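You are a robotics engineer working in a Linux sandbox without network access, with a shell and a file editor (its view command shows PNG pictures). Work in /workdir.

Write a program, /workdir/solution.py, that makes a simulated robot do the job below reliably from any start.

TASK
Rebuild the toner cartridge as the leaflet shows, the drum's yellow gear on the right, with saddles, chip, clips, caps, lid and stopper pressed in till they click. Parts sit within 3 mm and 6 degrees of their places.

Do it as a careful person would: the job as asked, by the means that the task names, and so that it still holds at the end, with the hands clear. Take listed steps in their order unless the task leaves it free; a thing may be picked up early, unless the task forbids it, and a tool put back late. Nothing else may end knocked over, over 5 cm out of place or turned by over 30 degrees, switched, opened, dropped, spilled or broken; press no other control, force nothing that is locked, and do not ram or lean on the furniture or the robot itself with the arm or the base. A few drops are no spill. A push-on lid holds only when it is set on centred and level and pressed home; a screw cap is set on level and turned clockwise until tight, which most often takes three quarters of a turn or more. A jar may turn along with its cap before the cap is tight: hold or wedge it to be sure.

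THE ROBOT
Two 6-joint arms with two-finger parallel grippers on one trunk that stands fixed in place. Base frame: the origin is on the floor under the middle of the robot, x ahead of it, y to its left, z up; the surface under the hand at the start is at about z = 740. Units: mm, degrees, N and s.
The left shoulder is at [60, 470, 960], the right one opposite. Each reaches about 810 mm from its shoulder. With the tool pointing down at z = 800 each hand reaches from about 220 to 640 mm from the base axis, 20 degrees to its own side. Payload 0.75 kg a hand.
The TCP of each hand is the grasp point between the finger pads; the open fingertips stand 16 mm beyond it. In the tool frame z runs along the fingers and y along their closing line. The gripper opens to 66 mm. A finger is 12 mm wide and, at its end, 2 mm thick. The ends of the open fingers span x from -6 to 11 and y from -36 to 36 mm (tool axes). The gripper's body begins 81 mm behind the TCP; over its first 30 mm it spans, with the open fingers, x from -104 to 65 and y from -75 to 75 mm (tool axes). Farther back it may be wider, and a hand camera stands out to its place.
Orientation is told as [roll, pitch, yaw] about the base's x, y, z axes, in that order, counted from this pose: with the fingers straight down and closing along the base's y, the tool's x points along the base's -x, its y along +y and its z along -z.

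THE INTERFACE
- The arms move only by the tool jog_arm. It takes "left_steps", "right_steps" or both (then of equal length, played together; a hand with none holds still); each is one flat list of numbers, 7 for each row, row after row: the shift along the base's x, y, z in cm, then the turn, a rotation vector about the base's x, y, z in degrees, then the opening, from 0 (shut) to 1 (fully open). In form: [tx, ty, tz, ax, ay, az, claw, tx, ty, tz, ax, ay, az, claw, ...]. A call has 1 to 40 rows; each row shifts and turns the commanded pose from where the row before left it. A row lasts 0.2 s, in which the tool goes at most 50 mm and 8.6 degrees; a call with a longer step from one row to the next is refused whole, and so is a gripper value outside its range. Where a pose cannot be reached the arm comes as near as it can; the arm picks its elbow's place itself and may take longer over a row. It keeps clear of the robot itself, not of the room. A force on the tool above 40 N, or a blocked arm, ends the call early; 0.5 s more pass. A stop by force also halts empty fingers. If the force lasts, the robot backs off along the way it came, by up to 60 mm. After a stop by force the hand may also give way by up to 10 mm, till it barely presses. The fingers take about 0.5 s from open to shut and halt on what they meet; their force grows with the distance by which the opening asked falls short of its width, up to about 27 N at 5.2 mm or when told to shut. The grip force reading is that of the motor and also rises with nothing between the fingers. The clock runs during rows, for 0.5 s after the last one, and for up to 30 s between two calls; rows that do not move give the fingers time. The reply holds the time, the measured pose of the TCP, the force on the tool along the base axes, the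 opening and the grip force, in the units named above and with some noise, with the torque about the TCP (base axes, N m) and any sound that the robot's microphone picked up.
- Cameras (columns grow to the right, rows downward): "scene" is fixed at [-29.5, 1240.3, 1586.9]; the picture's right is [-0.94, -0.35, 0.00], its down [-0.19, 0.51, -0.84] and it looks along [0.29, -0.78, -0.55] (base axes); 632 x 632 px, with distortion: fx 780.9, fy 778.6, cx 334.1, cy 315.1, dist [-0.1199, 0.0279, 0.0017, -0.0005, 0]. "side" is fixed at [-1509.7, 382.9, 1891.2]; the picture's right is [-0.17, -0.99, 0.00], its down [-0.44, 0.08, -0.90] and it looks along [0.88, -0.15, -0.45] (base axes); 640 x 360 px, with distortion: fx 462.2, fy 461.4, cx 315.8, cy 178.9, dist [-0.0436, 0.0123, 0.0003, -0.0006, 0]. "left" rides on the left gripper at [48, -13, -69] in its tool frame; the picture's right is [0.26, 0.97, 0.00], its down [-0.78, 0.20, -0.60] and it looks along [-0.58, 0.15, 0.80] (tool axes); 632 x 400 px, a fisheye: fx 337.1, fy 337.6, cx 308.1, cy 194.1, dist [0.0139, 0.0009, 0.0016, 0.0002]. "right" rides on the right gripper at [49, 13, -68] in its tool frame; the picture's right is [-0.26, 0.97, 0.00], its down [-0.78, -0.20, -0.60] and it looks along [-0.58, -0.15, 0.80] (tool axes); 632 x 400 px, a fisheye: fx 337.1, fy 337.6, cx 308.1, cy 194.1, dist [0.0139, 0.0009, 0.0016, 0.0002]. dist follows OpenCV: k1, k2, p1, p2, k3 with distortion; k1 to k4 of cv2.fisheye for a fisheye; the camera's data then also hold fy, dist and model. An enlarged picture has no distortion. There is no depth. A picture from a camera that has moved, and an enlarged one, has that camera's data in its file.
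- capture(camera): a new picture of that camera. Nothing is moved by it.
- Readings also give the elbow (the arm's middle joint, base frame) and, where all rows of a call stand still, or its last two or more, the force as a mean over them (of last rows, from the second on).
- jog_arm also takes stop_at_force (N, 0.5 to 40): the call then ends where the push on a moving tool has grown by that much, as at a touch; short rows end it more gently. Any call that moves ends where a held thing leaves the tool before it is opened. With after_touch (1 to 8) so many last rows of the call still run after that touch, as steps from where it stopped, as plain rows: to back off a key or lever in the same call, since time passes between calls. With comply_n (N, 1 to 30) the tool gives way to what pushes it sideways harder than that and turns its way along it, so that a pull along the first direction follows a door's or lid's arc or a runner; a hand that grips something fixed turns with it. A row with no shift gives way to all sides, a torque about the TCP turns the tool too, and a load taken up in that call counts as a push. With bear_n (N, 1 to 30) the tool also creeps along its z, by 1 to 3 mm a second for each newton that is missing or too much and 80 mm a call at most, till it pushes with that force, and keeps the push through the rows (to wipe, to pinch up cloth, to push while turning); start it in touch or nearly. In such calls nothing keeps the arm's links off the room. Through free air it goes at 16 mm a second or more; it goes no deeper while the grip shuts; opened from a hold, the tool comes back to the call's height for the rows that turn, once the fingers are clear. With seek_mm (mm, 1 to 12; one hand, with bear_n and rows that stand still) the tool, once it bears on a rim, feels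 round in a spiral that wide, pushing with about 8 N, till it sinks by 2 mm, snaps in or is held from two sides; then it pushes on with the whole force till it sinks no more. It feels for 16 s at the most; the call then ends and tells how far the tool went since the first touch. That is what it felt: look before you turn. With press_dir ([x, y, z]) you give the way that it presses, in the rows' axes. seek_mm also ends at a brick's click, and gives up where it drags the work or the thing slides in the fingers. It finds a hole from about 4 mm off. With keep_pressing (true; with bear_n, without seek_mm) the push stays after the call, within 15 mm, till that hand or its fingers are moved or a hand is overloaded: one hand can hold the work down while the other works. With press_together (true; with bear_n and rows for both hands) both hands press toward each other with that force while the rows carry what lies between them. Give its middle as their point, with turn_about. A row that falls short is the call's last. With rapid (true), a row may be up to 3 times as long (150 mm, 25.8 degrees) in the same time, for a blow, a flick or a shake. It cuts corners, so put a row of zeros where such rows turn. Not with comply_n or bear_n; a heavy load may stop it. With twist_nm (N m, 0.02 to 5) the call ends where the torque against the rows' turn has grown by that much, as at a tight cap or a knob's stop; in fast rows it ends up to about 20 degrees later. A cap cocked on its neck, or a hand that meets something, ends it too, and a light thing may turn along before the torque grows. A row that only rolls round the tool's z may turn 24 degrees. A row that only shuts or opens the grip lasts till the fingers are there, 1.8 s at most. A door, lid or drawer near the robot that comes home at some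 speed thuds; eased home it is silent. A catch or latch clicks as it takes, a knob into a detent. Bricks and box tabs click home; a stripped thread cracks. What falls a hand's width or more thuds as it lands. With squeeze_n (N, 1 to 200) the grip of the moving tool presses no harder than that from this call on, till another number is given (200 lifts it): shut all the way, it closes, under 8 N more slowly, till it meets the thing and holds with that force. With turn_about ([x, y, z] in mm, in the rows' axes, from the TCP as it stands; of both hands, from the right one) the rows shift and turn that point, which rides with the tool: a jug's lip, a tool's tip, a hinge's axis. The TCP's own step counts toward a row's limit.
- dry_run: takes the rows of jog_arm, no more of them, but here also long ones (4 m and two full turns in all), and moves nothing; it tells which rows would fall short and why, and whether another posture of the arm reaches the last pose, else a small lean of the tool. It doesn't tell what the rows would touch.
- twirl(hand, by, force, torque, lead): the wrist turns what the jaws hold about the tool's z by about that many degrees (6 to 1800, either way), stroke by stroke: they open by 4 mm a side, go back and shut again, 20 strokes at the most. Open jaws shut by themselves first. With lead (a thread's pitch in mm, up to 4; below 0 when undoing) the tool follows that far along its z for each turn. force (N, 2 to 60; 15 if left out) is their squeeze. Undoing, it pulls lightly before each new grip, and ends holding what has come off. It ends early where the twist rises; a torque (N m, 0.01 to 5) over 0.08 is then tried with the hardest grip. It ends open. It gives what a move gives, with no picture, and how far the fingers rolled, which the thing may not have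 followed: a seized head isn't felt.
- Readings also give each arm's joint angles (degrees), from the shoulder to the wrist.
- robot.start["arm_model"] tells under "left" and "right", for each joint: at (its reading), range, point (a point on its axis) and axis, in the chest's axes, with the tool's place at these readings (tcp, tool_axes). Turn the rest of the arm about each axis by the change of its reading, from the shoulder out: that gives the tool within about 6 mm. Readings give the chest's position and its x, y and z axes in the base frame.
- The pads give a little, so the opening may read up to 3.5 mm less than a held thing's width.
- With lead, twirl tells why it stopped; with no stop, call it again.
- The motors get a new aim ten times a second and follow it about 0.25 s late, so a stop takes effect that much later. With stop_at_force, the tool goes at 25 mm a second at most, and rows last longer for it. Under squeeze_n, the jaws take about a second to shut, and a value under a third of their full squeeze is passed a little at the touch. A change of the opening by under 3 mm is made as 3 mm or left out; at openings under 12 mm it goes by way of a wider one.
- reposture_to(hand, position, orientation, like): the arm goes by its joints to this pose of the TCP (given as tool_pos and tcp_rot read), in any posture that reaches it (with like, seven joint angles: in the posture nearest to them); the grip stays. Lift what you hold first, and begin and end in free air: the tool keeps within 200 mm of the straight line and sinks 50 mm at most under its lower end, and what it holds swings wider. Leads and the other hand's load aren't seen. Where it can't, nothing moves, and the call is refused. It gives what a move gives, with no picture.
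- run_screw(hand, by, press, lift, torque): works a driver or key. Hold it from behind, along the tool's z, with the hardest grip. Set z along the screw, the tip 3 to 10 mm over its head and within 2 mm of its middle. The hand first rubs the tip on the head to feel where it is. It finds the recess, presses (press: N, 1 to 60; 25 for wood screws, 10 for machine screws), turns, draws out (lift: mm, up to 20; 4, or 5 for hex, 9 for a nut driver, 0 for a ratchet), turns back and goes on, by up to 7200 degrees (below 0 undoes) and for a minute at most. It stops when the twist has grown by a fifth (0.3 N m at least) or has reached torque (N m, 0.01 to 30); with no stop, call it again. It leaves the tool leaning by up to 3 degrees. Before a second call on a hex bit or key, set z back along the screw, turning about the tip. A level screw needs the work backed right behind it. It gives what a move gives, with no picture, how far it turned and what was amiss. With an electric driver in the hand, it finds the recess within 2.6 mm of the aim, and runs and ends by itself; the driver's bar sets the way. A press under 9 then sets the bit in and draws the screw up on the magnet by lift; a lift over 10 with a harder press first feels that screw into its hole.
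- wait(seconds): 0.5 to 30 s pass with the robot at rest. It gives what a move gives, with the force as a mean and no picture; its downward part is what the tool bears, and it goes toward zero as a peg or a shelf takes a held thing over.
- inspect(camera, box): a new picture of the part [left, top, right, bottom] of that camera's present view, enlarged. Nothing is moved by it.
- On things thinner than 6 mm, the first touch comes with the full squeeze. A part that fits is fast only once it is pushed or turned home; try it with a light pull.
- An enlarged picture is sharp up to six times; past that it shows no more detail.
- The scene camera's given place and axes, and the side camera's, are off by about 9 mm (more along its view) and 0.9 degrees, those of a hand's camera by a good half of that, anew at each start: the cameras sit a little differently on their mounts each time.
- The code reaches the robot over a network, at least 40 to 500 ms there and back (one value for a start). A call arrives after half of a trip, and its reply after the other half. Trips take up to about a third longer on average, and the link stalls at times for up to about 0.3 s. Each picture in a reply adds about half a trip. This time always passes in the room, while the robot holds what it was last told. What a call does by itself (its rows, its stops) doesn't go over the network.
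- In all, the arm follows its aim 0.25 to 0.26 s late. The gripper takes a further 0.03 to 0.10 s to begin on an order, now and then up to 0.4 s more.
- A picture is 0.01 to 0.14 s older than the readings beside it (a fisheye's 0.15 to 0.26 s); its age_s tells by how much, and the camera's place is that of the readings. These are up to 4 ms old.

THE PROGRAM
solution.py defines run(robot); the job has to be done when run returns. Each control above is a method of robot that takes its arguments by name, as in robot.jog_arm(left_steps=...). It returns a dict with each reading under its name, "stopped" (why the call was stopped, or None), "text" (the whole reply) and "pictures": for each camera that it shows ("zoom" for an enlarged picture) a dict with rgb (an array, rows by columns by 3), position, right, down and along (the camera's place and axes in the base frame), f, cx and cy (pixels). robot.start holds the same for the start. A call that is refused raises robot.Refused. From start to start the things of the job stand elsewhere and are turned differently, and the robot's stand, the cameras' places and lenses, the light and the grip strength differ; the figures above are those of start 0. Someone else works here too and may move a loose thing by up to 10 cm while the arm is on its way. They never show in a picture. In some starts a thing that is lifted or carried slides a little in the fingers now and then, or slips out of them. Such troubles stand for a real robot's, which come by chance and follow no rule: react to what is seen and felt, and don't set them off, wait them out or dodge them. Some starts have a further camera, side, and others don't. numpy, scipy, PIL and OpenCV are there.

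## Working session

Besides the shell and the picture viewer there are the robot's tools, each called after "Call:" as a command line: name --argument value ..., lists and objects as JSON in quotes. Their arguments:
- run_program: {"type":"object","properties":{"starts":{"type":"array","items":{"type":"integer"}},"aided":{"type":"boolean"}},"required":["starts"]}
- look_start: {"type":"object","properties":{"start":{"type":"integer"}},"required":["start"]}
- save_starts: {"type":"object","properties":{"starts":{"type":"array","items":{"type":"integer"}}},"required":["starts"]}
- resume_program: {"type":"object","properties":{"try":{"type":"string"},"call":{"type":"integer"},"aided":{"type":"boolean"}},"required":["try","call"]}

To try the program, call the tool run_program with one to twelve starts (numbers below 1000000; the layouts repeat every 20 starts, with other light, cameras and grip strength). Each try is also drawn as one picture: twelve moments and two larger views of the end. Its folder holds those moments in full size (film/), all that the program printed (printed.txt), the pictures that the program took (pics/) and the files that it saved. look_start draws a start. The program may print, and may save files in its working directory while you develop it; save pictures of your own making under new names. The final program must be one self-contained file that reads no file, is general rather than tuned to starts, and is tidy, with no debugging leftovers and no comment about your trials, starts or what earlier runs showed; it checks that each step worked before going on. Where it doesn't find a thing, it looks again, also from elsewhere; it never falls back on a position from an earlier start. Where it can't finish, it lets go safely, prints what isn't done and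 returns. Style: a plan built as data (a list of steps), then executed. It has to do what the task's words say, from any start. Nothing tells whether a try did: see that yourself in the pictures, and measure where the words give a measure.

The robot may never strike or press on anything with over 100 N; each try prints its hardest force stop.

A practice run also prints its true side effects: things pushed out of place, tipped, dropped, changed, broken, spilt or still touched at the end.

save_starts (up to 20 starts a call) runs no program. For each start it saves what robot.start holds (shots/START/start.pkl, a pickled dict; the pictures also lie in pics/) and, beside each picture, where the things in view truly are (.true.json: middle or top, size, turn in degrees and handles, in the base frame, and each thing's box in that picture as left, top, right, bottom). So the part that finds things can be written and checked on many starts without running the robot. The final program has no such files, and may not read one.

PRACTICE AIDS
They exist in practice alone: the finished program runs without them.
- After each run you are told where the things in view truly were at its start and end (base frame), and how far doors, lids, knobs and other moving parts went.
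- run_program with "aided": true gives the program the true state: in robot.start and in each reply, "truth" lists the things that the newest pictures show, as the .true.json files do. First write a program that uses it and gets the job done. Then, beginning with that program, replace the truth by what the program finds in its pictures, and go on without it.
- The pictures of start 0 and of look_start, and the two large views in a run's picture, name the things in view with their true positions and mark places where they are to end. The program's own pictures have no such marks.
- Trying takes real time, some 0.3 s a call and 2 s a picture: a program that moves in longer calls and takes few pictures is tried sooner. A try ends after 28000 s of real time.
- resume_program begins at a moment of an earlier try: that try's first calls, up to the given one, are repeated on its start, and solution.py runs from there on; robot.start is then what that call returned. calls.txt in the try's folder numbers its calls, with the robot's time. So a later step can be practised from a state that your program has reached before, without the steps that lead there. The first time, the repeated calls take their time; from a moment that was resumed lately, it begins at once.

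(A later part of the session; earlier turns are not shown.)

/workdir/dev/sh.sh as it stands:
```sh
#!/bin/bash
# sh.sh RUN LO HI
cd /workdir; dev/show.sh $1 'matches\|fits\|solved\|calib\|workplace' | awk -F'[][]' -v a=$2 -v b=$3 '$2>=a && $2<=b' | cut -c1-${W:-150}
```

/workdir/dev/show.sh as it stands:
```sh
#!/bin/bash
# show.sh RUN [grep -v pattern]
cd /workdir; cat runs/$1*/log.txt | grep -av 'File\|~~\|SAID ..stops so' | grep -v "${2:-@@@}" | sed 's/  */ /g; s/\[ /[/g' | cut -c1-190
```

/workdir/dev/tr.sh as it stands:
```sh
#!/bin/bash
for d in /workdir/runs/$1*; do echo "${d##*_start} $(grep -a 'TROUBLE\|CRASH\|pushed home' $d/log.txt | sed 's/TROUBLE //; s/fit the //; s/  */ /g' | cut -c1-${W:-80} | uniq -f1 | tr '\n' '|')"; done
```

Call:
run_program --starts '[101,102,123,104,105,106,108,109,130,111]'

```text
start 101: the program ran to its end; ended at 3146 s after 945 calls; force stops 0; side effects: none; picture: runs/051_start101/film.png
truly, at the start (base frame, mm): cartridge shell middle [498.0, -10.0, 763.0], turned -89.0 degrees; charge roller middle [386.0, 292.0, 762.0], turned -82.0 degrees; toner auger middle [438.0, 299.0, 763.0], turned -82.0 degrees; developer roller middle [490.0, 306.0, 763.0], turned -82.0 degrees; imaging drum middle [541.0, 313.0, 768.0], turned -82.0 degrees; drum wiper middle [330.0, -389.0, 746.0], turned -79.0 degrees; drum cover middle [593.0, -388.0, 745.0], turned -127.0 degrees; white roller saddle middle [337.0, 136.0, 746.0], turned 143.0 degrees; wiper clip middle [398.0, -5.0, 746.0], turned -85.0 degrees; bearing cap middle [215.0, 45.0, 746.0], turned 151.0 degrees; blue roller saddle middle [305.0, -8.0, 746.0], turned 21.0 degrees; wiper clip middle [233.0, -78.0, 746.0], turned 23.0 degrees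; bearing cap middle [319.0, -149.0, 746.0], turned -71.0 degrees; counter chip middle [359.0, 77.0, 744.0], turned 129.0 degrees; hopper lid middle [410.0, -310.0, 750.0], turned -90.0 degrees; hopper stopper middle [387.0, -133.0, 750.0], turned 106.0 degrees
truly, at the end (base frame, mm): cartridge shell middle [399.0, -2.0, 763.0], turned -90.0 degrees; charge roller middle [381.0, -3.0, 756.0], turned 89.0 degrees; toner auger middle [447.0, -4.0, 756.0], turned 89.0 degrees; developer roller middle [413.0, -4.0, 767.0], turned 89.0 degrees; imaging drum middle [392.0, -3.0, 772.0], turned -91.0 degrees; drum wiper middle [365.0, -2.0, 776.0], turned -91.0 degrees; drum cover middle [401.0, -2.0, 790.0], turned -91.0 degrees; wiper clip middle [362.0, 110.0, 779.0], turned -86.0 degrees; bearing cap middle [399.0, -130.0, 790.0], turned -90.0 degrees; blue roller saddle middle [380.0, -110.0, 751.0], turned 89.0 degrees; wiper clip middle [360.0, -114.0, 779.0], turned 9.0 degrees; bearing cap middle [401.0, 125.0, 790.0], turned -90.0 degrees; counter chip middle [340.0, 68.0, 755.0], turned -90.0 degrees; hopper lid middle [448.0, -3.0, 777.0], turned -90.0 degrees; hopper stopper middle [447.0, -88.0, 781.0], turned 12.0 degrees; roller rest middle [469.0, 303.0, 754.0], turned -82.0 degrees
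The cartridge is rebuilt.

start 102: the program ran to its end; ended at 3381 s after 971 calls; force stops 0; side effects: none; picture: runs/051_start102/film.png
truly, at the start (base frame, mm): cartridge shell middle [539.0, -137.0, 763.0], turned -107.0 degrees; charge roller middle [437.0, 168.0, 762.0], turned -83.0 degrees; toner auger middle [489.0, 174.0, 763.0], turned -83.0 degrees; developer roller middle [540.0, 180.0, 763.0], turned -83.0 degrees; imaging drum middle [635.0, 256.0, 752.0], turned -58.0 degrees; drum wiper middle [327.0, -387.0, 746.0], turned 87.0 degrees; drum cover middle [659.0, -421.0, 745.0], turned 28.0 degrees; white roller saddle middle [331.0, 6.0, 746.0], turned 166.0 degrees; wiper clip middle [352.0, -107.0, 746.0], turned 167.0 degrees; bearing cap middle [311.0, -93.0, 746.0], turned -7.0 degrees; blue roller saddle middle [401.0, -32.0, 747.0], turned -80.0 degrees; wiper clip middle [392.0, -230.0, 746.0], turned 140.0 degrees; bearing cap middle [340.0, -163.0, 746.0], turned -7.0 degrees; counter chip middle [395.0, -87.0, 744.0], turned 68.0 degrees; hopper lid middle [446.0, -470.0, 750.0], turned -83.0 degrees; hopper stopper middle [379.0, -360.0, 750.0], turned -96.0 degrees
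truly, at the end (base frame, mm): cartridge shell middle [393.0, -92.0, 763.0], turned -92.0 degrees; charge roller middle [374.0, -92.0, 756.0], turned 88.0 degrees; toner auger middle [441.0, -93.0, 756.0], turned -92.0 degrees; developer roller middle [406.0, -93.0, 767.0], turned -92.0 degrees; imaging drum middle [385.0, -92.0, 772.0], turned -92.0 degrees; drum wiper middle [359.0, -91.0, 776.0], turned -92.0 degrees; drum cover middle [395.0, -91.0, 790.0], turned 88.0 degrees; white roller saddle middle [378.0, 17.0, 751.0], turned -92.0 degrees; wiper clip middle [351.0, -203.0, 779.0], turned 88.0 degrees; bearing cap middle [390.0, -219.0, 790.0], turned -92.0 degrees; blue roller saddle middle [371.0, -199.0, 751.0], turned 88.0 degrees; wiper clip middle [358.0, 21.0, 779.0], turned 101.0 degrees; bearing cap middle [398.0, 36.0, 790.0], turned -92.0 degrees; counter chip middle [336.0, -20.0, 755.0], turned -92.0 degrees; hopper lid middle [442.0, -93.0, 777.0], turned -92.0 degrees; hopper stopper middle [439.0, -178.0, 781.0], turned 118.0 degrees
The cartridge is rebuilt.

start 123: the program ran to its end; ended at 2570 s after 819 calls; force stops 0; side effects: none; picture: runs/051_start123/film.png
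truly, at the start (base frame, mm): cartridge shell middle [531.0, 5.0, 763.0], turned -87.0 degrees; charge roller middle [461.0, 291.0, 762.0], turned -70.0 degrees; toner auger middle [510.0, 309.0, 763.0], turned -70.0 degrees; developer roller middle [559.0, 326.0, 763.0], turned -70.0 degrees; imaging drum middle [608.0, 344.0, 768.0], turned -70.0 degrees; drum wiper middle [404.0, -422.0, 746.0], turned 106.0 degrees; drum cover middle [693.0, -428.0, 745.0], turned 119.0 degrees; white roller saddle middle [353.0, 20.0, 746.0], turned -63.0 degrees; wiper clip middle [403.0, -64.0, 746.0], turned -89.0 degrees; bearing cap middle [314.0, 129.0, 746.0], turned -42.0 degrees; blue roller saddle middle [428.0, 136.0, 747.0], turned -103.0 degrees; wiper clip middle [419.0, -100.0, 746.0], turned -146.0 degrees; bearing cap middle [363.0, -97.0, 746.0], turned -8.0 degrees; counter chip middle [389.0, 31.0, 751.0], turned -97.0 degrees; hopper lid middle [510.0, -310.0, 750.0], turned -90.0 degrees; hopper stopper middle [442.0, -266.0, 750.0], turned 72.0 degrees
truly, at the end (base frame, mm): cartridge shell middle [416.0, -4.0, 763.0], turned -89.0 degrees; charge roller middle [397.0, -4.0, 756.0], turned 91.0 degrees; toner auger middle [517.0, 310.0, 763.0], turned -71.0 degrees; developer roller middle [430.0, -3.0, 767.0], turned 91.0 degrees; imaging drum middle [616.0, 337.0, 768.0], turned -70.0 degrees; drum wiper middle [404.0, -422.0, 746.0], turned 106.0 degrees; drum cover middle [693.0, -428.0, 745.0], turned 119.0 degrees; wiper clip middle [386.0, -182.0, 746.0], turned -131.0 degrees; bearing cap middle [314.0, 129.0, 746.0], turned -42.0 degrees; blue roller saddle middle [398.0, -112.0, 751.0], turned 89.0 degrees; wiper clip middle [325.0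, -62.0, 746.0], turned -151.0 degrees; bearing cap middle [327.0, -120.0, 746.0], turned 0.0 degrees; hopper lid middle [510.0, -310.0, 750.0], turned -90.0 degrees; hopper stopper middle [442.0, -266.0, 750.0], turned 72.0 degrees; roller rest middle [541.0, 319.0, 754.0], turned -70.0 degrees
Not done: fit the drum, fit the auger, fit the lid, fit the wiper, fit the stopper, fit the cap, fit

start 104: the program ran to its end; ended at 3238 s after 977 calls; force stops 0; side effects: none; picture: runs/051_start104/film.png
truly, at the start (base frame, mm): cartridge shell middle [548.0, -11.0, 763.0], turned -90.0 degrees; charge roller middle [445.0, 256.0, 762.0], turned -69.0 degrees; toner auger middle [494.0, 274.0, 763.0], turned -69.0 degrees; developer roller middle [542.0, 292.0, 763.0], turned -69.0 degrees; imaging drum middle [591.0, 311.0, 768.0], turned -69.0 degrees; drum wiper middle [421.0, -317.0, 746.0], turned -96.0 degrees; drum cover middle [704.0, -394.0, 745.0], turned -138.0 degrees; white roller saddle middle [430.0, 86.0, 746.0], turned -15.0 degrees; wiper clip middle [425.0, -26.0, 746.0], turned -22.0 degrees; bearing cap middle [344.0, 110.0, 746.0], turned -43.0 degrees; blue roller saddle middle [388.0, 33.0, 746.0], turned -7.0 degrees; wiper clip middle [445.0, -107.0, 746.0], turned 63.0 degrees; bearing cap middle [394.0, -104.0, 746.0], turned -85.0 degrees; counter chip middle [372.0, -11.0, 744.0], turned -129.0 degrees; hopper lid middle [497.0, -297.0, 750.0], turned 84.0 degrees; hopper stopper middle [354.0, -185.0, 750.0], turned -89.0 degrees
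truly, at the end (base frame, mm): cartridge shell middle [411.0, -1.0, 763.0], turned -90.0 degrees; charge roller middle [392.0, 0.0, 756.0], turned 90.0 degrees; toner auger middle [459.0, 0.0, 756.0], turned 90.0 degrees; developer roller middle [424.0, -1.0, 767.0], turned 90.0 degrees; imaging drum middle [403.0, -1.0, 772.0], turned -90.0 degrees; drum wiper middle [377.0, -1.0, 776.0], turned -90.0 degrees; drum cover middle [411.0, 0.0, 790.0], turned -89.0 degrees; wiper clip middle [373.0, -113.0, 779.0], turned -166.0 degrees; bearing cap middle [411.0, 127.0, 790.0], turned 90.0 degrees; blue roller saddle middle [393.0, -109.0, 751.0], turned 90.0 degrees; wiper clip middle [371.0, 111.0, 779.0], turned -76.0 degrees; bearing cap middle [413.0, -128.0, 790.0], turned -90.0 degrees; counter chip middle [351.0, 69.0, 755.0], turned 90.0 degrees; hopper lid middle [459.0, -1.0, 777.0], turned -90.0 degrees; hopper stopper middle [460.0, -86.0, 781.0], turned 46.0 degrees; roller rest middle [517.0, 283.0, 754.0], turned -69.0 degrees
The cartridge is rebuilt.

start 105: the program ran to its end; ended at 2949 s after 932 calls; force stops 0; side effects: none; picture: runs/051_start105/film.png
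truly, at the start (base frame, mm): cartridge shell middle [464.0, -23.0, 763.0], turned -84.0 degrees; charge roller middle [371.0, 257.0, 762.0], turned -86.0 degrees; toner auger middle [423.0, 261.0, 763.0], turned -86.0 degrees; developer roller middle [474.0, 264.0, 763.0], turned -86.0 degrees; imaging drum middle [526.0, 268.0, 768.0], turned -86.0 degrees; drum wiper middle [334.0, -360.0, 746.0], turned -90.0 degrees; drum cover middle [542.0, -318.0, 745.0], turned -111.0 degrees; white roller saddle middle [271.0, 96.0, 746.0], turned -162.0 degrees; wiper clip middle [349.0, -80.0, 746.0], turned -97.0 degrees; bearing cap middle [271.0, 5.0, 746.0], turned -54.0 degrees; blue roller saddle middle [291.0, -42.0, 746.0], turned -87.0 degrees; wiper clip middle [411.0, -184.0, 746.0], turned 174.0 degrees; bearing cap middle [329.0, -166.0, 746.0], turned 94.0 degrees; counter chip middle [355.0, 37.0, 744.0], turned -174.0 degrees; hopper lid middle [390.0, -378.0, 750.0], turned -93.0 degrees; hopper stopper middle [282.0, -107.0, 750.0], turned -51.0 degrees
truly, at the end (base frame, mm): cartridge shell middle [397.0, -16.0, 763.0], turned -89.0 degrees; charge roller middle [379.0, -16.0, 756.0], turned 91.0 degrees; toner auger middle [445.0, -14.0, 756.0], turned 91.0 degrees; developer roller middle [411.0, -15.0, 767.0], turned 91.0 degrees; imaging drum middle [390.0, -16.0, 772.0], turned -89.0 degrees; drum wiper middle [363.0, -16.0, 776.0], turned -89.0 degrees; drum cover middle [399.0, -16.0, 790.0], turned 91.0 degrees; white roller saddle middle [377.0, 92.0, 751.0], turned -89.0 degrees; wiper clip middle [361.0, -128.0, 779.0], turned -176.0 degrees; bearing cap middle [401.0, -143.0, 790.0], turned -89.0 degrees; blue roller saddle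 middle [381.0, -124.0, 751.0], turned 91.0 degrees; wiper clip middle [356.0, 96.0, 779.0], turned 76.0 degrees; bearing cap middle [396.0, 112.0, 790.0], turned -88.0 degrees; counter chip middle [336.0, 53.0, 755.0], turned 91.0 degrees; hopper lid middle [446.0, -15.0, 777.0], turned -89.0 degrees; hopper stopper middle [447.0, -100.0, 781.0], turned -149.0 degrees
calibrate the arms on the shell: the shell has been moved
The cartridge is rebuilt.

start 106: the program ran to its end; ended at 2825 s after 886 calls; force stops 0; side effects: none; picture: runs/051_start106/film.png
truly, at the start (base frame, mm): cartridge shell middle [520.0, -105.0, 763.0], turned -86.0 degrees; charge roller middle [358.0, 265.0, 762.0], turned -119.0 degrees; toner auger middle [403.0, 240.0, 763.0], turned -119.0 degrees; developer roller middle [448.0, 214.0, 763.0], turned -119.0 degrees; imaging drum middle [494.0, 189.0, 768.0], turned -119.0 degrees; drum wiper middle [340.0, -514.0, 746.0], turned -58.0 degrees; drum cover middle [589.0, -422.0, 745.0], turned 85.0 degrees; white roller saddle middle [389.0, 16.0, 746.0], turned 137.0 degrees; wiper clip middle [408.0, -189.0, 746.0], turned 62.0 degrees; bearing cap middle [304.0, -5.0, 746.0], turned -75.0 degrees; blue roller saddle middle [405.0, -100.0, 747.0], turned -66.0 degrees; wiper clip middle [391.0, -263.0, 746.0], turned 98.0 degrees; bearing cap middle [328.0, -138.0, 746.0], turned -164.0 degrees; counter chip middle [410.0, -151.0, 751.0], turned -65.0 degrees; hopper lid middle [487.0, -394.0, 750.0], turned -89.0 degrees; hopper stopper middle [274.0, -291.0, 750.0], turned 113.0 degrees
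truly, at the end (base frame, mm): cartridge shell middle [405.0, -72.0, 763.0], turned -91.0 degrees; charge roller middle [387.0, -73.0, 756.0], turned 89.0 degrees; toner auger middle [453.0, -73.0, 756.0], turned 89.0 degrees; developer roller middle [418.0, -73.0, 767.0], turned 89.0 degrees; imaging drum middle [398.0, -72.0, 772.0], turned -91.0 degrees; drum wiper middle [370.0, -72.0, 776.0], turned -90.0 degrees; drum cover middle [406.0, -72.0, 790.0], turned -90.0 degrees; wiper clip middle [367.0, 40.0, 779.0], turned 55.0 degrees; bearing cap middle [405.0, -200.0, 790.0], turned -90.0 degrees; blue roller saddle middle [385.0, -180.0, 751.0], turned 90.0 degrees; wiper clip middle [365.0, -184.0, 779.0], turned 31.0 degrees; bearing cap middle [407.0, 55.0, 790.0], turned -91.0 degrees; counter chip middle [346.0, -2.0, 755.0], turned -91.0 degrees; hopper lid middle [453.0, -73.0, 777.0], turned -91.0 degrees; hopper stopper middle [452.0, -158.0, 781.0], turned 119.0 degrees; roller rest middle [426.0, 227.0, 754.0], turned -119.0 degrees
The cartridge is rebuilt.

start 108: the program ran to its end; ended at 2890 s after 722 calls; force stops 0; side effects: none; picture: runs/051_start108/film.png
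truly, at the start (base frame, mm): cartridge shell middle [553.0, -36.0, 763.0], turned -101.0 degrees; charge roller middle [444.0, 242.0, 762.0], turned -76.0 degrees; toner auger middle [494.0, 255.0, 763.0], turned -76.0 degrees; developer roller middle [545.0, 268.0, 763.0], turned -76.0 degrees; imaging drum middle [595.0, 281.0, 768.0], turned -76.0 degrees; drum wiper middle [357.0, -391.0, 746.0], turned -116.0 degrees; drum cover middle [650.0, -392.0, 745.0], turned -32.0 degrees; white roller saddle middle [302.0, 160.0, 746.0], turned 89.0 degrees; wiper clip middle [423.0, -83.0, 746.0], turned 166.0 degrees; bearing cap middle [303.0, 10.0, 746.0], turned -44.0 degrees; blue roller saddle middle [401.0, -18.0, 746.0], turned 24.0 degrees; wiper clip middle [337.0, -228.0, 746.0], turned 104.0 degrees; bearing cap middle [299.0, -99.0, 746.0], turned -126.0 degrees; counter chip middle [381.0, -86.0, 744.0], turned 132.0 degrees; hopper lid middle [460.0, -360.0, 750.0], turned -90.0 degrees; hopper stopper middle [320.0, -160.0, 750.0], turned 107.0 degrees
truly, at the end (base frame, mm): cartridge shell middle [399.0, 1.0, 763.0], turned -90.0 degrees; charge roller middle [331.0, 257.0, 746.0], turned -67.0 degrees; toner auger middle [495.0, 255.0, 763.0], turned -76.0 degrees; developer roller middle [545.0, 268.0, 763.0], turned -76.0 degrees; imaging drum middle [597.0, 282.0, 768.0], turned -76.0 degrees; drum wiper middle [357.0, -391.0, 746.0], turned -116.0 degrees; drum cover middle [650.0, -392.0, 745.0], turned -32.0 degrees; white roller saddle middle [381.0, 109.0, 751.0], turned -90.0 degrees; wiper clip middle [393.0, -180.0, 746.0], turned 120.0 degrees; bearing cap middle [291.0, 86.0, 746.0], turned -50.0 degrees; blue roller saddle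 middle [278.0, 57.0, 747.0], turned -67.0 degrees; wiper clip middle [337.0, -228.0, 746.0], turned 104.0 degrees; bearing cap middle [299.0, -99.0, 746.0], turned -126.0 degrees; counter chip middle [339.0, 71.0, 755.0], turned -90.0 degrees; hopper lid middle [460.0, -360.0, 750.0], turned -90.0 degrees; hopper stopper middle [320.0, -160.0, 750.0], turned 107.0 degrees
Not done: fit the blue saddle, fit the charge roller, fit the developer roller, fit the drum, fit th

start 109: the program ran to its end; ended at 3118 s after 979 calls; force stops 0; side effects: none; picture: runs/051_start109/film.png
truly, at the start (base frame, mm): cartridge shell middle [554.0, -23.0, 763.0], turned -85.0 degrees; charge roller middle [423.0, 253.0, 762.0], turned -80.0 degrees; toner auger middle [474.0, 262.0, 763.0], turned -80.0 degrees; developer roller middle [526.0, 272.0, 763.0], turned -80.0 degrees; imaging drum middle [577.0, 281.0, 768.0], turned -80.0 degrees; drum wiper middle [363.0, -390.0, 746.0], turned 101.0 degrees; drum cover middle [563.0, -356.0, 745.0], turned -74.0 degrees; white roller saddle middle [304.0, -51.0, 746.0], turned -94.0 degrees; wiper clip middle [351.0, -126.0, 746.0], turned 172.0 degrees; bearing cap middle [390.0, -4.0, 746.0], turned 175.0 degrees; blue roller saddle middle [431.0, 65.0, 746.0], turned 22.0 degrees; wiper clip middle [344.0, -186.0, 746.0], turned -178.0 degrees; bearing cap middle [285.0, -134.0, 746.0], turned -41.0 degrees; counter chip middle [373.0, -73.0, 744.0], turned 175.0 degrees; hopper lid middle [450.0, -309.0, 750.0], turned -90.0 degrees; hopper stopper middle [295.0, -326.0, 750.0], turned -164.0 degrees
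truly, at the end (base frame, mm): cartridge shell middle [399.0, -7.0, 763.0], turned -92.0 degrees; charge roller middle [380.0, -6.0, 756.0], turned 88.0 degrees; toner auger middle [448.0, -8.0, 756.0], turned 88.0 degrees; developer roller middle [412.0, -7.0, 767.0], turned 88.0 degrees; imaging drum middle [391.0, -7.0, 772.0], turned -92.0 degrees; drum wiper middle [365.0, -5.0, 776.0], turned -92.0 degrees; drum cover middle [400.0, -7.0, 790.0], turned 89.0 degrees; white roller saddle middle [383.0, 102.0, 751.0], turned -92.0 degrees; wiper clip middle [364.0, 106.0, 779.0], turned 177.0 degrees; bearing cap middle [396.0, -134.0, 790.0], turned -92.0 degrees; blue roller saddle middle [377.0, -114.0, 751.0], turned 89.0 degrees; wiper clip middle [357.0, -117.0, 779.0], turned 114.0 degrees; bearing cap middle [404.0, 121.0, 790.0], turned 89.0 degrees; counter chip middle [341.0, 65.0, 755.0], turned -91.0 degrees; hopper lid middle [447.0, -8.0, 777.0], turned -92.0 degrees; hopper stopper middle [445.0, -93.0, 781.0], turned -1.0 degrees
The cartridge is rebuilt.

start 130: the program ran to its end; ended at 3142 s after 982 calls; force stops 0; side effects: none; picture: runs/051_start130/film.png
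truly, at the start (base frame, mm): cartridge shell middle [511.0, 46.0, 763.0], turned 73.0 degrees; charge roller middle [441.0, 409.0, 762.0], turned -109.0 degrees; toner auger middle [490.0, 392.0, 763.0], turned -109.0 degrees; developer roller middle [539.0, 375.0, 763.0], turned -109.0 degrees; imaging drum middle [589.0, 359.0, 768.0], turned -109.0 degrees; drum wiper middle [272.0, 136.0, 746.0], turned -88.0 degrees; drum cover middle [663.0, -308.0, 745.0], turned 167.0 degrees; white roller saddle middle [462.0, 222.0, 746.0], turned -90.0 degrees; wiper clip middle [361.0, -17.0, 746.0], turned 92.0 degrees; bearing cap middle [325.0, 97.0, 750.0], turned -3.0 degrees; blue roller saddle middle [497.0, 223.0, 747.0], turned -61.0 degrees; wiper clip middle [299.0, -115.0, 746.0], turned 170.0 degrees; bearing cap middle [335.0, -88.0, 750.0], turned 5.0 degrees; counter chip middle [367.0, 26.0, 744.0], turned -135.0 degrees; hopper lid middle [465.0, -265.0, 750.0], turned -91.0 degrees; hopper stopper middle [389.0, -138.0, 750.0], turned -108.0 degrees
truly, at the end (base frame, mm): cartridge shell middle [393.0, 28.0, 763.0], turned -92.0 degrees; charge roller middle [375.0, 30.0, 756.0], turned 88.0 degrees; toner auger middle [442.0, 27.0, 756.0], turned -92.0 degrees; developer roller middle [407.0, 28.0, 767.0], turned 88.0 degrees; imaging drum middle [386.0, 28.0, 772.0], turned -92.0 degrees; drum wiper middle [360.0, 29.0, 776.0], turned -92.0 degrees; drum cover middle [395.0, 29.0, 790.0], turned -92.0 degrees; white roller saddle middle [378.0, 137.0, 751.0], turned -91.0 degrees; wiper clip middle [358.0, 142.0, 779.0], turned -1.0 degrees; bearing cap middle [398.0, 156.0, 790.0], turned 88.0 degrees; blue roller saddle middle [372.0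, -79.0, 751.0], turned 87.0 degrees; wiper clip middle [352.0, -82.0, 779.0], turned 94.0 degrees; bearing cap middle [391.0, -99.0, 790.0], turned -92.0 degrees; counter chip middle [336.0, 100.0, 755.0], turned 90.0 degrees; hopper lid middle [442.0, 27.0, 777.0], turned -92.0 degrees; hopper stopper middle [439.0, -58.0, 781.0], turned 148.0 degrees
The cartridge is rebuilt.

start 111: the program ran to its end; ended at 3541 s after 1042 calls; force stops 0; side effects: none; picture: runs/051_start111/film.png
truly, at the start (base frame, mm): cartridge shell middle [543.0, 38.0, 763.0], turned -91.0 degrees; charge roller middle [338.0, 354.0, 762.0], turned -80.0 degrees; toner auger middle [389.0, 363.0, 763.0], turned -80.0 degrees; developer roller middle [440.0, 373.0, 763.0], turned -80.0 degrees; imaging drum middle [608.0, 417.0, 752.0], turned -71.0 degrees; drum wiper middle [310.0, -354.0, 746.0], turned 84.0 degrees; drum cover middle [612.0, -276.0, 745.0], turned -70.0 degrees; white roller saddle middle [372.0, 165.0, 746.0], turned 89.0 degrees; wiper clip middle [388.0, -19.0, 746.0], turned -44.0 degrees; bearing cap middle [328.0, 32.0, 746.0], turned 86.0 degrees; blue roller saddle middle [398.0, 102.0, 747.0], turned -93.0 degrees; wiper clip middle [441.0, -31.0, 746.0], turned 52.0 degrees; bearing cap middle [320.0, -50.0, 746.0], turned -171.0 degrees; counter chip middle [435.0, 40.0, 744.0], turned 110.0 degrees; hopper lid middle [486.0, -262.0, 750.0], turned -88.0 degrees; hopper stopper middle [286.0, -144.0, 750.0], turned 2.0 degrees
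truly, at the end (base frame, mm): cartridge shell middle [397.0, 18.0, 763.0], turned -91.0 degrees; charge roller middle [378.0, 19.0, 756.0], turned -91.0 degrees; toner auger middle [445.0, 17.0, 756.0], turned 89.0 degrees; developer roller middle [410.0, 19.0, 767.0], turned -91.0 degrees; imaging drum middle [389.0, 19.0, 772.0], turned -91.0 degrees; drum wiper middle [363.0, 19.0, 776.0], turned -91.0 degrees; drum cover middle [398.0, 19.0, 790.0], turned 89.0 degrees; wiper clip middle [360.0, 131.0, 779.0], turned -51.0 degrees; bearing cap middle [395.0, -109.0, 790.0], turned -91.0 degrees; blue roller saddle middle [376.0, -89.0, 751.0], turned 88.0 degrees; wiper clip middle [356.0, -93.0, 779.0], turned -28.0 degrees; bearing cap middle [400.0, 146.0, 790.0], turned 89.0 degrees; counter chip middle [339.0, 89.0, 755.0], turned 89.0 degrees; hopper lid middle [445.0, 17.0, 777.0], turned -91.0 degrees; hopper stopper middle [443.0, -68.0, 781.0], turned -136.0 degrees; roller rest middle [414.0, 368.0, 754.0], turned -80.0 degrees
The cartridge is rebuilt.
```

```bash
cd /workdir; W=110 dev/tr.sh 051
```

```text
101 
102 [221] chip: the cap is not where it was|
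104 
105 [49] calibrate the arms on the shell: the shell has been moved|
106 
108 [210] chip: the cap is not where it was|[386] blue saddle: no grasp takes the blue saddle from where it lies to its place|[722] Not done: blue saddle, fit the charge roller, fit the developer roller, fit the drum, fit the auger, fit|
109 [717] cap: the fingers met something beside the cap|[785] cap: the cap is not where it was|[918] cover: the right arm was stopped: stopped in row 11 (right hand): the held thing left the tool; the comm|
111 
123 [449] pushed home blue saddle True [1.54 1.38 5.9 ]|[513] charge roller: the charge roller has not sunk into its seat|[606] drum: no grasp takes the drum from where it lies to its place|[667] drum: the fingers missed the drum|[683] drum: the fingers met something beside the drum|[700] drum: the fingers missed the drum|[740] drum: the drum sits askew in the fingers|[771] drum: the fingers missed the drum|[803] drum: the drum sits askew in the fingers|[819] Not done: drum, fit the auger, fit the lid, fit the wiper, fit the stopper, fit the cap, fit the cap, fi|
130 [410] pushed home white saddle True [ 2.53 -2.19 6.26]|[484] pushed home blue saddle True [1.42 0.99 6.67]|
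```

```bash
cd /workdir; W=170 dev/sh.sh 051_start108 330 480 | head -120
```

```text
[331] shell [1.17 -1.06 0. 0.01 -0.04 -0.19]
[331] in hand chip 0.94 [0.01 0.02 0.11 -0.07 0.22 -0.09] 18.9 True
[331] joint 0.42 0.9 [1.12 -0.46 0.05 0.02 -0.08 0.25]
[335] observer True [1.39]
[338] shell [-0.21 0.52 -0.11 0.03 -0.06 -0.37] [0.65 1.4 0.3 0.19 0.06 -0.27]
[338] in hand chip 0.91 [0.08 -0.07 -0.2 0.33 -0.21 0.1 ] 18.9 True
[338] joint 0.74 0.91 [-0.29 0.58 -0.07 0.03 -0.04 -0.44]
[339] approach 1 0.45
[340] down (0, 0) [0.94 0.76 6.93 0.94 0.76 6.93]
[341] press 4 [-0.17 -0.07 -1.98] [0.5 -2.4 7.1] 18.9
[342] press 8 [0.12 0.09 -3.07] [0.8 -2.5 10.5] 18.9
[343] SAID ['heard: snap']
[343] press 12 [-0.3 0.93 -6.88] [-1.2 1.3 11.5] 18.9
[343] pressed True [0.02 0.44 0.05 0.02 0.44 0.05]
[350] find shell 0.73 [-0.98 -0.36 0.21 -0.04 0.07 0.21]
[350] STATE 3
[350] STEP 3 fit the white saddle
[350] plan white saddle 4.89 R(305,167,up0)45°w14=2.4 R(382,106,up2)45°w14=2.5
[355] last look white saddle 0.95 [-0.88 2.5 1.84 -0.01 0.05 0.09]
[355] take white saddle right 26 [-0.84 2.5 1.84 -0.01 0.05 0.09]
[357] approach 2 0.28
[358] close in -0.38 [0.19 -0.19 -0.72]
[359] gripped 13.3 14 [-0.72 0.47 -0.79 -0.03 0.33 0.03]
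[361] in hand white saddle 0.91 [-0.07 -0.15 0.18 -0.21 0.14 -0.16] 13.3 True
[366] shell [-0.08 0.52 0.45 0.09 -0.05 -0.16]
[366] in hand white saddle 0.92 [0.06 0.04 -0.21 0.04 0.07 -0.07] 13.3 True
[366] joint 0.74 0.91 [0.07 0.31 0.66 0.08 -0.04 -0.1 ]
[369] observer True [0.93]
[372] shell [-0.42 0.52 0.17 0.03 -0.05 0.01] [0.37 -0.94 -0.74 -0.07 -0.06 0.14]
[372] in hand white saddle 0.86 [-0.24 -0.13 0.51 -0.01 -0.3 0.32] 13.3 True
[372] joint 0.73 0.87 [-0.07 0.32 0.37 -0.01 -0.01 0.17]
[374] approach 2 0.41
[375] down (0, 0) [0.03 0.32 2.2 0.03 0.32 2.2 ]
[376] press 4 [0.26 0.59 -1.37] [-4.3 -4.6 6.9] 13.3
[377] press 8 [0.45 0.91 -1.45] [-3.8 -5.2 10. ] 13.3
[378] press 12 [0.59 0.89 -1.55] [-2.8 -3.4 13.9] 13.3
[379] SAID ['heard: snap']
[379] press 16 [0.34 0.41 -2.44] [-3.7 -3.2 15.8] 13.3
[379] pressed True [-0.41 0.65 -0.23 -0.41 0.65 -0.23]
[386] find shell 0.7 [-1.74 0.11 0.44 -0.02 0.02 -0.17]
[386] STATE 4
[386] STEP 4 fit the blue saddle
[386] TROUBLE fit the blue saddle: no grasp takes the blue saddle from where it lies to its place
[388] STEP 4 fit the blue saddle
[390] find shell 0.7 [0.26 0.19 0.7 0.03 0.01 0.07]
[431] candidate blue saddle 0.78 [280. 55. 747.5]
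[434] recognise blue saddle 1.38 0.2 [281.08 57.18 747. ] [0. 1. 0.] 113
[434] background {-280: 690, -250: 690, -220: 690, -190: 690, -160: 690, -130: 690, -100: 690, -70: 690, -40: 690, -10: 690, 20: 690, 50: 690, 80: 670, 110: 670}
[434] TROUBLE fit the blue saddle: no grasp takes the blue saddle from where it lies to its place
[437] STEP 4 fit the blue saddle
[439] find shell 0.71 [-0.08 1.66 -0.66 0.2 -0.07 -0.01]
```

```bash
cd /workdir; W=190 dev/sh.sh 051_start123 595 830 | head -130
```

```text
[595] shell [0.28 0.05 0.16 -0.05 -0. -0.16] [0.09 0.19 -0.05 0.11 0.15 -0.04]
[595] in hand developer roller 0.72 [-0.01 -0.05 -0.17 0.23 -0.17 -0.01] 13.0 True
[595] joint 0.74 0.72 [0.19 0.02 0.23 -0.05 -0.06 -0.15]
[595] rests [0.09 0.34 0.84 0.09 0.6 0.24]
[603] shell [0.81 -0.51 0. -0.04 0. -0. ] [0.23 0.18 -0.28 0.17 0.18 0.03]
[603] joint 0.73 0.69 [0.71 -0.45 0.07 0.01 0.02 0.11]
[603] seated 0.69 [0.13 0.33 -0.29 0.13 0.78 -0.11]
[606] find shell 0.71 [0.06 -0.09 0.39 -0.11 0.11 -0.04]
[606] STATE 7
[606] STEP 7 fit the drum
[606] TROUBLE fit the drum: no grasp takes the drum from where it lies to its place
[608] STEP 7 fit the drum
[610] find shell 0.72 [-0.06 0.64 0.52 -0.01 0.09 0.04]
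[654] candidate drum 0.84 [607.32 348.12 752.01]
[656] recognise drum 0.92 0.2 [609.59 349.11 752.01] [0.01 -0. 1. ] -70
[656] background {-240: 670, -210: 650, -180: 650, -150: 650, -120: 650, -90: 650, -60: 650, -30: 650, 0: 650, 30: 650, 60: 650, 90: 650, 120: 650, 150: 650}
[656] plan drum 0.38 L(609,349,up2)8°w24=0.1 L(406,0,up2)21°w24=0.3
[658] last look drum 0.67 [-0.5 -2.71 0.61 -0.02 -0. -0.07]
[658] take drum left 31 [-0.5 -2.71 0.61 -0.02 -0. -0.07]
[662] approach 4 0.74
[663] close in -0.92 [-1.17 -0.07 -0.97]
[667] TROUBLE fit the drum: the fingers missed the drum
[670] STEP 7 fit the drum
[674] find shell 0.72 [0.05 -0.47 0.45 -0.08 0.05 0.02]
[676] recognise drum 1.09 0.12 [605.93 344.76 752.62] [0.01 -0. 1. ] -70
[676] background {-240: 670, -210: 650, -180: 650, -150: 650, -120: 650, -90: 650, -60: 650, -30: 650, 0: 650, 30: 650, 60: 650, 90: 650, 120: 650, 150: 650}
[676] plan drum 2.45 L(605,344,up2)30°w24=1.2 L(406,0,up2)30°w24=1.3
[678] last look drum 0.68 [-2.13 2.37 0.32 0.03 0.01 -0.44]
[678] take drum left 29 [-1.94 2.4 0.34 0.03 0.01 -0.44]
[679] approach 1 0.87
[682] close in 3.88 [2.49 1.22 3.33]
[683] TROUBLE fit the drum: the fingers met something beside the drum
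[686] STEP 7 fit the drum
[689] find shell 0.71 [0.32 -0.25 0.23 -0.12 -0.02 0. ]
[691] recognise drum 1.06 0.13 [610.23 343.74 752.94] [0.01 -0. 1. ] -71
[691] background {-240: 670, -210: 650, -180: 650, -150: 650, -120: 650, -90: 650, -60: 650, -30: 650, 0: 650, 30: 650, 60: 650, 90: 650, 120: 650, 150: 650}
[691] plan drum 0.88 L(610,343,up2)0°w24=0.3 L(406,-1,up2)20°w24=0.6
[694] last look drum 0.7 [4.41 -8.14 2.13 -0.12 -0.04 -0.14]
[694] take drum left 31 [4.48 -8.09 2.06 -0.12 -0.04 -0.14]
[695] approach 1 0.4
[696] close in -1.08 [-1.56 0.26 -1.08]
[700] TROUBLE fit the drum: the fingers missed the drum
[703] STEP 7 fit the drum
[707] find shell 0.71 [-0.38 0.15 0.53 -0.17 0.09 -0.09]
[709] recognise drum 1.08 0.16 [611.55 344.45 755.07] [0.01 -0. 1. ] -70
[709] background {-240: 670, -210: 650, -180: 650, -150: 650, -120: 650, -90: 650, -60: 650, -30: 650, 0: 650, 30: 650, 60: 650, 90: 650, 120: 650, 150: 650}
[709] plan drum 1.04 L(611,344,up2)15°w24=0.2 L(406,-1,up2)25°w24=0.8
[711] last look drum 0.65 [-2.72 3.9 1.04 0.09 0.03 0.14]
[711] take drum left 33 [-2.69 3.89 1.02 0.09 0.03 0.14]
[713] approach 2 0.67
[714] close in -0.82 [-0.01 -0.84 -0.64]
[718] TROUBLE fit the drum: the fingers missed the drum
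[721] STEP 7 fit the drum
[724] find shell 0.72 [0.37 0.06 0.42 -0.11 -0.01 0.12]
[726] recognise drum 1.09 0.13 [611.67 343.72 756.11] [0.01 -0. 1. ] -71
[726] background {-240: 670, -210: 650, -180: 650, -150: 650, -120: 650, -90: 650, -60: 650, -30: 650, 0: 650, 30: 650, 60: 650, 90: 650, 120: 650, 150: 650}
[726] plan drum 0.93 L(611,343,up2)13°w24=0.4 L(406,0,up2)21°w24=0.6
[729] last look drum 0.73 [5.22 -3.32 1.17 -0.08 -0.03 -1.21]
[729] take drum left 31 [4.49 -3.5 1.22 -0.08 -0.03 -1.21]
[731] approach 2 0.57
[732] close in 0.13 [0.09 0.39 0.12]
[733] gripped 20.8 24 [0.9 -0.56 -0.09 -0.13 0.27 -0.1 ]
[736] in hand drum 0.63 [6.74 -0.83 -1.4 0.84 -5.63 -1.25] 20.8 True
[740] shell [-0.86 0.42 0.37 0. -0.03 -0.23]
[740] in hand drum 0.81 [-2.35 0.17 -11.42 0.22 6.21 0.1 ] 20.8 True
[740] joint 0.68 0.82 [-0.89 0.42 0.49 0.03 -0.04 -0.22]
[740] TROUBLE fit the drum: the drum sits askew in the fingers
[747] in hand drum 0.83 [0.52 0.42 1.59 0. -1. 0.42] 20.5 True
[748] approach 1 0.8
[750] close in -0.16 [0.85 1.57 -0.16]
[753] STEP 7 fit the drum
[757] find shell 0.7 [0.6 -0.27 0.39 -0.06 0.07 0.18]
[759] recognise drum 1.1 0.13 [609.34 350.29 756.11] [0.01 0. 1. ] -70
[759] background {-240: 670, -210: 650, -180: 650, -150: 650, -120: 650, -90: 650, -60: 650, -30: 650, 0: 650, 30: 650, 60: 650, 90: 650, 120: 650, 150: 650}
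[759] plan drum 1.95 L(609,350,up2)12°w24=0.9 L(406,0,up2)21°w24=1.1
[762] last look drum 0.66 [2.26 -2.74 0.54 -0.04 -0.01 -0.09]
[762] take drum left 31 [2.28 -2.72 0.53 -0.04 -0.01 -0.09]
[765] approach 3 1.04
[767] close in -1.68 [1.04 0.13 -1.57]
[771] TROUBLE fit the drum: the fingers missed the drum
[774] STEP 7 fit the drum
[778] find shell 0.71 [0.15 -0.5 0.28 -0.11 0.01 -0. ]
[780] recognise drum 1.1 0.15 [611.47 349.59 756.65] [0.01 0. 1. ] -70
[780] background {-240: 670, -210: 650, -180: 650, -150: 650, -120: 650, -90: 650, -60: 650, -30: 650, 0: 650, 30: 650, 60: 650, 90: 650, 120: 650, 150: 650}
[780] plan drum 1.95 L(611,349,up2)12°w24=0.4 L(406,-1,up2)21°w24=1.5
[782] last look drum 0.73 [-3.15 12.83 0.61 0.05 0.02 0.2 ]
[782] take drum left 33 [-3.21 12.79 0.63 0.05 0.02 0.2 ]
[785] approach 3 0.48
[787] close in -0.25 [1.03 -0.14 -0.16]
[788] gripped 20.8 24 [0.85 -0. -0.57 -0.1 -0.32 -0.1 ]
[791] in hand drum 0.74 [9.36 0.51 -4.44 -1.22 -4.07 0.55] 20.8 True
[795] shell [-0.84 0.16 0.29 -0.03 -0.08 -0.23]
[795] in hand drum 0.85 [0.35 -0.34 -1.26 -0.36 0.45 -0.18] 20.8 True
[795] joint 0.71 0.82 [-0.83 0.16 0.37 -0.06 -0.14 -0.23]
[798] observer True 0.83 [1.2]
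[803] shell [0.28 -0.11 0.32 -0.06 -0.01 -0. ] [0.49 -0. 0.05 0.05 0. 0.32]
[803] in hand drum 0.9 [-1.34 0.11 -4.66 -2.52 2.42 0.24] 20.8 True
[803] joint 0.67 0.91 [0.23 -0.18 0.54 -0.12 -0.03 0.01]
[803] TROUBLE fit the drum: the drum sits askew in the fingers
[810] in hand drum 0.93 [0.29 -0.12 0.4 0.03 -0.38 -0.08] 20.8 True
[811] approach 1 0.55
[812] close in 0.68 [0.15 -0.53 0.68]
[815] STEP 17 draw the hands back
[819] STATE 18
[819] TROUBLE Not done: fit the drum, fit the auger, fit the lid, fit the wiper, fit the stopper, fit the cap, fit the cap, fit the clip, fit the clip, fit the cover, draw the hands back.
[819] cpu 151.96
```

```bash
cd /workdir; grep -a 'edge\|candidate\|recognise\|background' runs/051_start123/log.txt | cut -c1-170 | head -50; W=190 dev/sh.sh 051_start123 478 560 | grep -v 'shell \[\|joint\|press' | head -60
```

```text
[115] edge 296.0 rack [507.01 331.57 750.03] 0.43
[115] candidate cover 0.94 [ 691.71 -424.68  744.75]
[118]   recognise cover 1.34 1.34 [ 692.25 -423.72  744.75] [ 0. -0.  1.] -61
[118] candidate wiper 0.88 [ 402.34 -419.89  745.97]
[120]   recognise wiper 1.02 0.25 [ 403.04 -419.86  745.97] [ 0. -0.  1.] 106
[120] candidate lid 0.82 [ 508.13 -307.59  750.47]
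[122]   recognise lid 1.21 0.36 [ 508.58 -307.51  750.47] [0. 0. 1.] -90
[122] candidate drum 0.87 [603.5  347.86 752.02]
[124]   recognise drum 0.74 0.01 [610.08 345.92 752.02] [ 0. -0.  1.] -70
[126]   recognise drum 1.1 0.48 [606.54 343.17 752.02] [ 0. -0.  1.] -70
[126] candidate developer roller 0.93 [556.14 329.65 762.93]
[128]   recognise developer roller 1.25 1.25 [556.02 328.86 762.93] [-0.  0.  1.] 110
[128] candidate charge roller 1.06 [458.6  293.91 761.95]
[130]   recognise charge roller 1.36 1.36 [458.32 293.41 761.95] [ 0. -0.  1.] -70
[130] background {-240: 670, -210: 650, -180: 650, -150: 650, -120: 650, -90: 650, -60: 650, -30: 650, 0: 650, 30: 650, 60: 650, 90: 650, 120: 650, 150: 650}
[130] candidate auger 0.87 [507.49 311.91 762.57]
[132]   recognise auger 0.97 0.97 [507.09 311.24 762.57] [ 0. -0.  1.] 110
[132] candidate chip 0.79 [387.5  37.5 751. ]
[134]   recognise chip 1.15 0.26 [386.04  32.34 751.  ] [-0.  0.  1.] 82
[134] candidate white saddle 0.74 [352.5  20.  747.5]
[136]   recognise white saddle 1.35 0.46 [350.61  21.4  746.  ] [ 1. -0. -0.] 111
[136] candidate blue saddle 0.96 [425.  140.  747.5]
[138]   recognise blue saddle 1.35 0.35 [425.84 138.46 747.5 ] [-0. -0.  1.] 77
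[138] candidate stopper 0.97 [ 440.   -265.    750.45]
[140]   recognise stopper 1.3 0.57 [ 440.6  -263.04  750.77] [-0. -0.  1.] 11
[140] candidate cap 0.9 [310.   135.   750.45]
[142]   recognise cap 1.08 0.25 [312.52 130.27 746.4 ] [ 1. -0. -0.] -80
[142] candidate cap 0.85 [355.   -92.5  750.45]
[144]   recognise cap 1.01 0.31 [361.18 -94.2  746.4 ] [ 1.  0. -0.] 7
[144] candidate clip 0.92 [415.   -97.5  746.95]
[146]   recognise clip 1.33 0.29 [416.96 -97.53 747.35] [-0.  0.  1.] 1
[146] candidate clip 0.9 [400.   -60.   746.95]
[148]   recognise clip 1.29 0.29 [401.09 -61.82 747.35] [-0.  0.  1.] 1
[654] candidate drum 0.84 [607.32 348.12 752.01]
[656]   recognise drum 0.92 0.2 [609.59 349.11 752.01] [ 0.01 -0.    1.  ] -70
[656] background {-240: 670, -210: 650, -180: 650, -150: 650, -120: 650, -90: 650, -60: 650, -30: 650, 0: 650, 30: 650, 60: 650, 90: 650, 120: 650, 150: 650}
[676]   recognise drum 1.09 0.12 [605.93 344.76 752.62] [ 0.01 -0.    1.  ] -70
[676] background {-240: 670, -210: 650, -180: 650, -150: 650, -120: 650, -90: 650, -60: 650, -30: 650, 0: 650, 30: 650, 60: 650, 90: 650, 120: 650, 150: 650}
[691]   recognise drum 1.06 0.13 [610.23 343.74 752.94] [ 0.01 -0.    1.  ] -71
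[691] background {-240: 670, -210: 650, -180: 650, -150: 650, -120: 650, -90: 650, -60: 650, -30: 650, 0: 650, 30: 650, 60: 650, 90: 650, 120: 650, 150: 650}
[709]   recognise drum 1.08 0.16 [611.55 344.45 755.07] [ 0.01 -0.    1.  ] -70
[709] background {-240: 670, -210: 650, -180: 650, -150: 650, -120: 650, -90: 650, -60: 650, -30: 650, 0: 650, 30: 650, 60: 650, 90: 650, 120: 650, 150: 650}
[726]   recognise drum 1.09 0.13 [611.67 343.72 756.11] [ 0.01 -0.    1.  ] -71
[726] background {-240: 670, -210: 650, -180: 650, -150: 650, -120: 650, -90: 650, -60: 650, -30: 650, 0: 650, 30: 650, 60: 650, 90: 650, 120: 650, 150: 650}
[759]   recognise drum 1.1 0.13 [609.34 350.29 756.11] [0.01 0.   1.  ] -70
[759] background {-240: 670, -210: 650, -180: 650, -150: 650, -120: 650, -90: 650, -60: 650, -30: 650, 0: 650, 30: 650, 60: 650, 90: 650, 120: 650, 150: 650}
[780]   recognise drum 1.1 0.15 [611.47 349.59 756.65] [0.01 0.   1.  ] -70
[780] background {-240: 670, -210: 650, -180: 650, -150: 650, -120: 650, -90: 650, -60: 650, -30: 650, 0: 650, 30: 650, 60: 650, 90: 650, 120: 650, 150: 650}
[481] approach 5 1.07
[482] down (0, 0) [1.08 1.52 3.1 1.09 1.09 1.74]
[489] in hand charge roller 0.8 [-1.05 -0. -0.14 0.08 0.32 -0.03] 10.8 True
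[489] rests [1.02 1.55 3.3 1.05 0.4 0.13]
[497] seated 0.85 [1.14 0.34 -0.03 1.12 1.66 3.19]
[504] find shell 0.67 [-0.62 -0.15 0.7 0.09 0.03 0.08]
[507] observer True 1.0 [1.34]
[513] seated 0.95 [1.19 0.38 0.26 1.17 1.61 3.08]
[513] TROUBLE fit the charge roller: the charge roller has not sunk into its seat
[515] STEP 5 fit the charge roller
[517] find shell 0.68 [-0.22 0.46 0.42 0.13 -0. 0.04]
[517] plan charge roller 0.06 R(395,0,up2)7°w12=0.0 R(394,0,up2)8°w12=0.0
[521] last look charge roller 1.32 [0.1 1. 0.37 -0.01 -0. 0.01]
[521] take charge roller right 24 [0.1 1. 0.37 -0.01 -0. 0.01]
[523] approach 2 0.83
[524] close in 0.09 [0.27 -0.51 0.03]
[525] gripped 10.8 12 [0.02 -0.18 -0.25 -0.08 -0.02 -0.24]
[528] in hand charge roller 0.93 [0.22 -0.08 0.15 0.03 -0.02 -0.16] 10.8 True
[531] in hand charge roller 0.97 [-1.54 -0.01 -0.14 0.05 0.42 0.12] 10.8 True
[534] observer True 1.0 [0.67]
[539] in hand charge roller 0.88 [1.03 0.01 0.04 0.05 -0.26 0.11] 10.8 True
[542] approach 3 0.89
[543] down (0, 0) [-0.24 1.02 1.7 -0.24 -0.37 1.12]
[550] in hand charge roller 0.93 [-1.09 0.01 -0.08 -0.01 0.14 0.02] 10.8 True
[550] rests [-0.01 0.29 0.63 -0.01 -0.07 0.09]
[558] seated 0.93 [0.06 -0.07 -0.04 0.06 -0.3 -0.04]
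```

```bash
cd /workdir; grep -a 'blue saddle' runs/051_start108/log.txt | cut -c1-220 | head -30; grep -a 'edge\|bring shell\|plan' runs/051_start108/log.txt | cut -c1-200; ls runs/051_start108 | head -20
```

```text
[133] candidate blue saddle 0.86 [405.  -17.5 747.5]
[135]   recognise blue saddle 1.29 0.4 [403.44 -18.08 746.  ] [1. 0. 0.] -65
[166] plan blue saddle 6.89 R(410,-15,up0)0°w14=0.2 R(269,57,up0)0°w14=0.7 L(269,57,up0)45°w14=1.9 L(377,-118,up2)45°w14=2.5
[169]   last look blue saddle 1.37 [-1.06 -0.33  0.28 -0.01 -0.05 -0.4 ]
[169]   take blue saddle right 26 [-1.1  -0.25  0.27 -0.01 -0.05 -0.4 ]
[175]     in hand blue saddle 0.98 [-0.97 -0.23 -0.06  0.   -1.08  0.44] 13.3 True
[179]     in hand blue saddle 0.96 [-0.03 -0.04  0.02  0.02  0.76  0.15] 13.3 True
[386] STEP 4 fit the blue saddle
[386] TROUBLE fit the blue saddle: no grasp takes the blue saddle from where it lies to its place
[388] STEP 4 fit the blue saddle
[431] candidate blue saddle 0.78 [280.   55.  747.5]
[434]   recognise blue saddle 1.38 0.2 [281.08  57.18 747.  ] [0. 1. 0.] 113
[434] TROUBLE fit the blue saddle: no grasp takes the blue saddle from where it lies to its place
[437] STEP 4 fit the blue saddle
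[482] candidate blue saddle 0.73 [280.   57.5 747.5]
[485]   recognise blue saddle 1.39 0.31 [281.5   57.37 747.  ] [0. 1. 0.] 113
[485] TROUBLE fit the blue saddle: no grasp takes the blue saddle from where it lies to its place
[488] STEP 4 fit the blue saddle
[530] candidate blue saddle 0.75 [280.   57.5 747.5]
[533]   recognise blue saddle 1.39 0.32 [281.44  57.19 747.  ] [0. 1. 0.] 113
[533] TROUBLE fit the blue saddle: no grasp takes the blue saddle from where it lies to its place
[535] STEP 4 fit the blue saddle
[574] candidate blue saddle 0.86 [280.   55.  747.5]
[577]   recognise blue saddle 1.39 0.31 [281.51  57.45 747.  ] [ 0.  1. -0.] 113
[577] TROUBLE fit the blue saddle: no grasp takes the blue saddle from where it lies to its place
[580] STEP 4 fit the blue saddle
[621] candidate blue saddle 0.89 [280.   57.5 747.5]
[624]   recognise blue saddle 1.39 0.33 [281.28  57.42 747.  ] [ 0.  1. -0.] 113
[624] TROUBLE fit the blue saddle: no grasp takes the blue saddle from where it lies to its place
[627] STEP 4 fit the blue saddle
[115] edge 248.0 rack [522.2  260.13 750.03] 0.46
[148] plan chip 6.52 R(374,-93,up1)0°w20=0.1 R(298,-52,up1)0°w20=0.2 L(298,-52,up1)37°w20=1.0 L(276,60,up2)53°w20=2.1 L(276,60,up2)0°w20=0.2 L(335,59,up2)0°w20=0.1
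[166] plan blue saddle 6.89 R(410,-15,up0)0°w14=0.2 R(269,57,up0)0°w14=0.7 L(269,57,up0)45°w14=1.9 L(377,-118,up2)45°w14=2.5
[184] plan charge roller 2.16 L(446,241,up2)0°w12=0.1 L(336,255,up2)0°w12=0.2 L(336,255,up2)0°w12=0.2 L(377,-10,up2)10°w12=0.1
[206] plan cap 4.82 R(297,17,up0)45°w52=1.6 R(396,-195,up2)45°w52=1.1 R(396,-195,up2)0°w52=0.4 R(396,-137,up2)0°w52=0.2
[237] plan clip 1.88 R(423,-83,up2)0°w13=0.1 R(396,-180,up2)0°w13=0.1 R(396,-180,up2)0°w13=0.1 R(356,-112,up2)0°w13=0.1
[260] bring shell 0.45 [563.63 -38.95 740.  ] [405.   0. 740.]
[274] plan chip 6.95 L(297,-53,up1)0°w20=0.2 L(280,210,up1)0°w20=0.3 L(280,210,up1)45°w20=1.4 L(291,0,up2)45°w20=1.9 L(291,0,up2)0°w20=0.1 L(340,70,up2)0°w20=0.1
[297] plan chip 4.57 L(280,209,up1)37°w20=0.7 L(291,210,up2)53°w20=2.2 L(291,210,up2)0°w20=0.1 L(340,70,up2)0°w20=0.1
[317] plan chip 0.1 L(291,208,up2)0°w20=0.1 L(340,70,up2)0°w20=0.1
[350] plan white saddle 4.89 R(305,167,up0)45°w14=2.4 R(382,106,up2)45°w14=2.5
calls.txt
dump.pkl
film
film.png
log.txt
pics
printed.txt
solution.py
state0075.pkl
state0145.pkl
state0350.pkl
state0386.pkl
state0722.pkl
```

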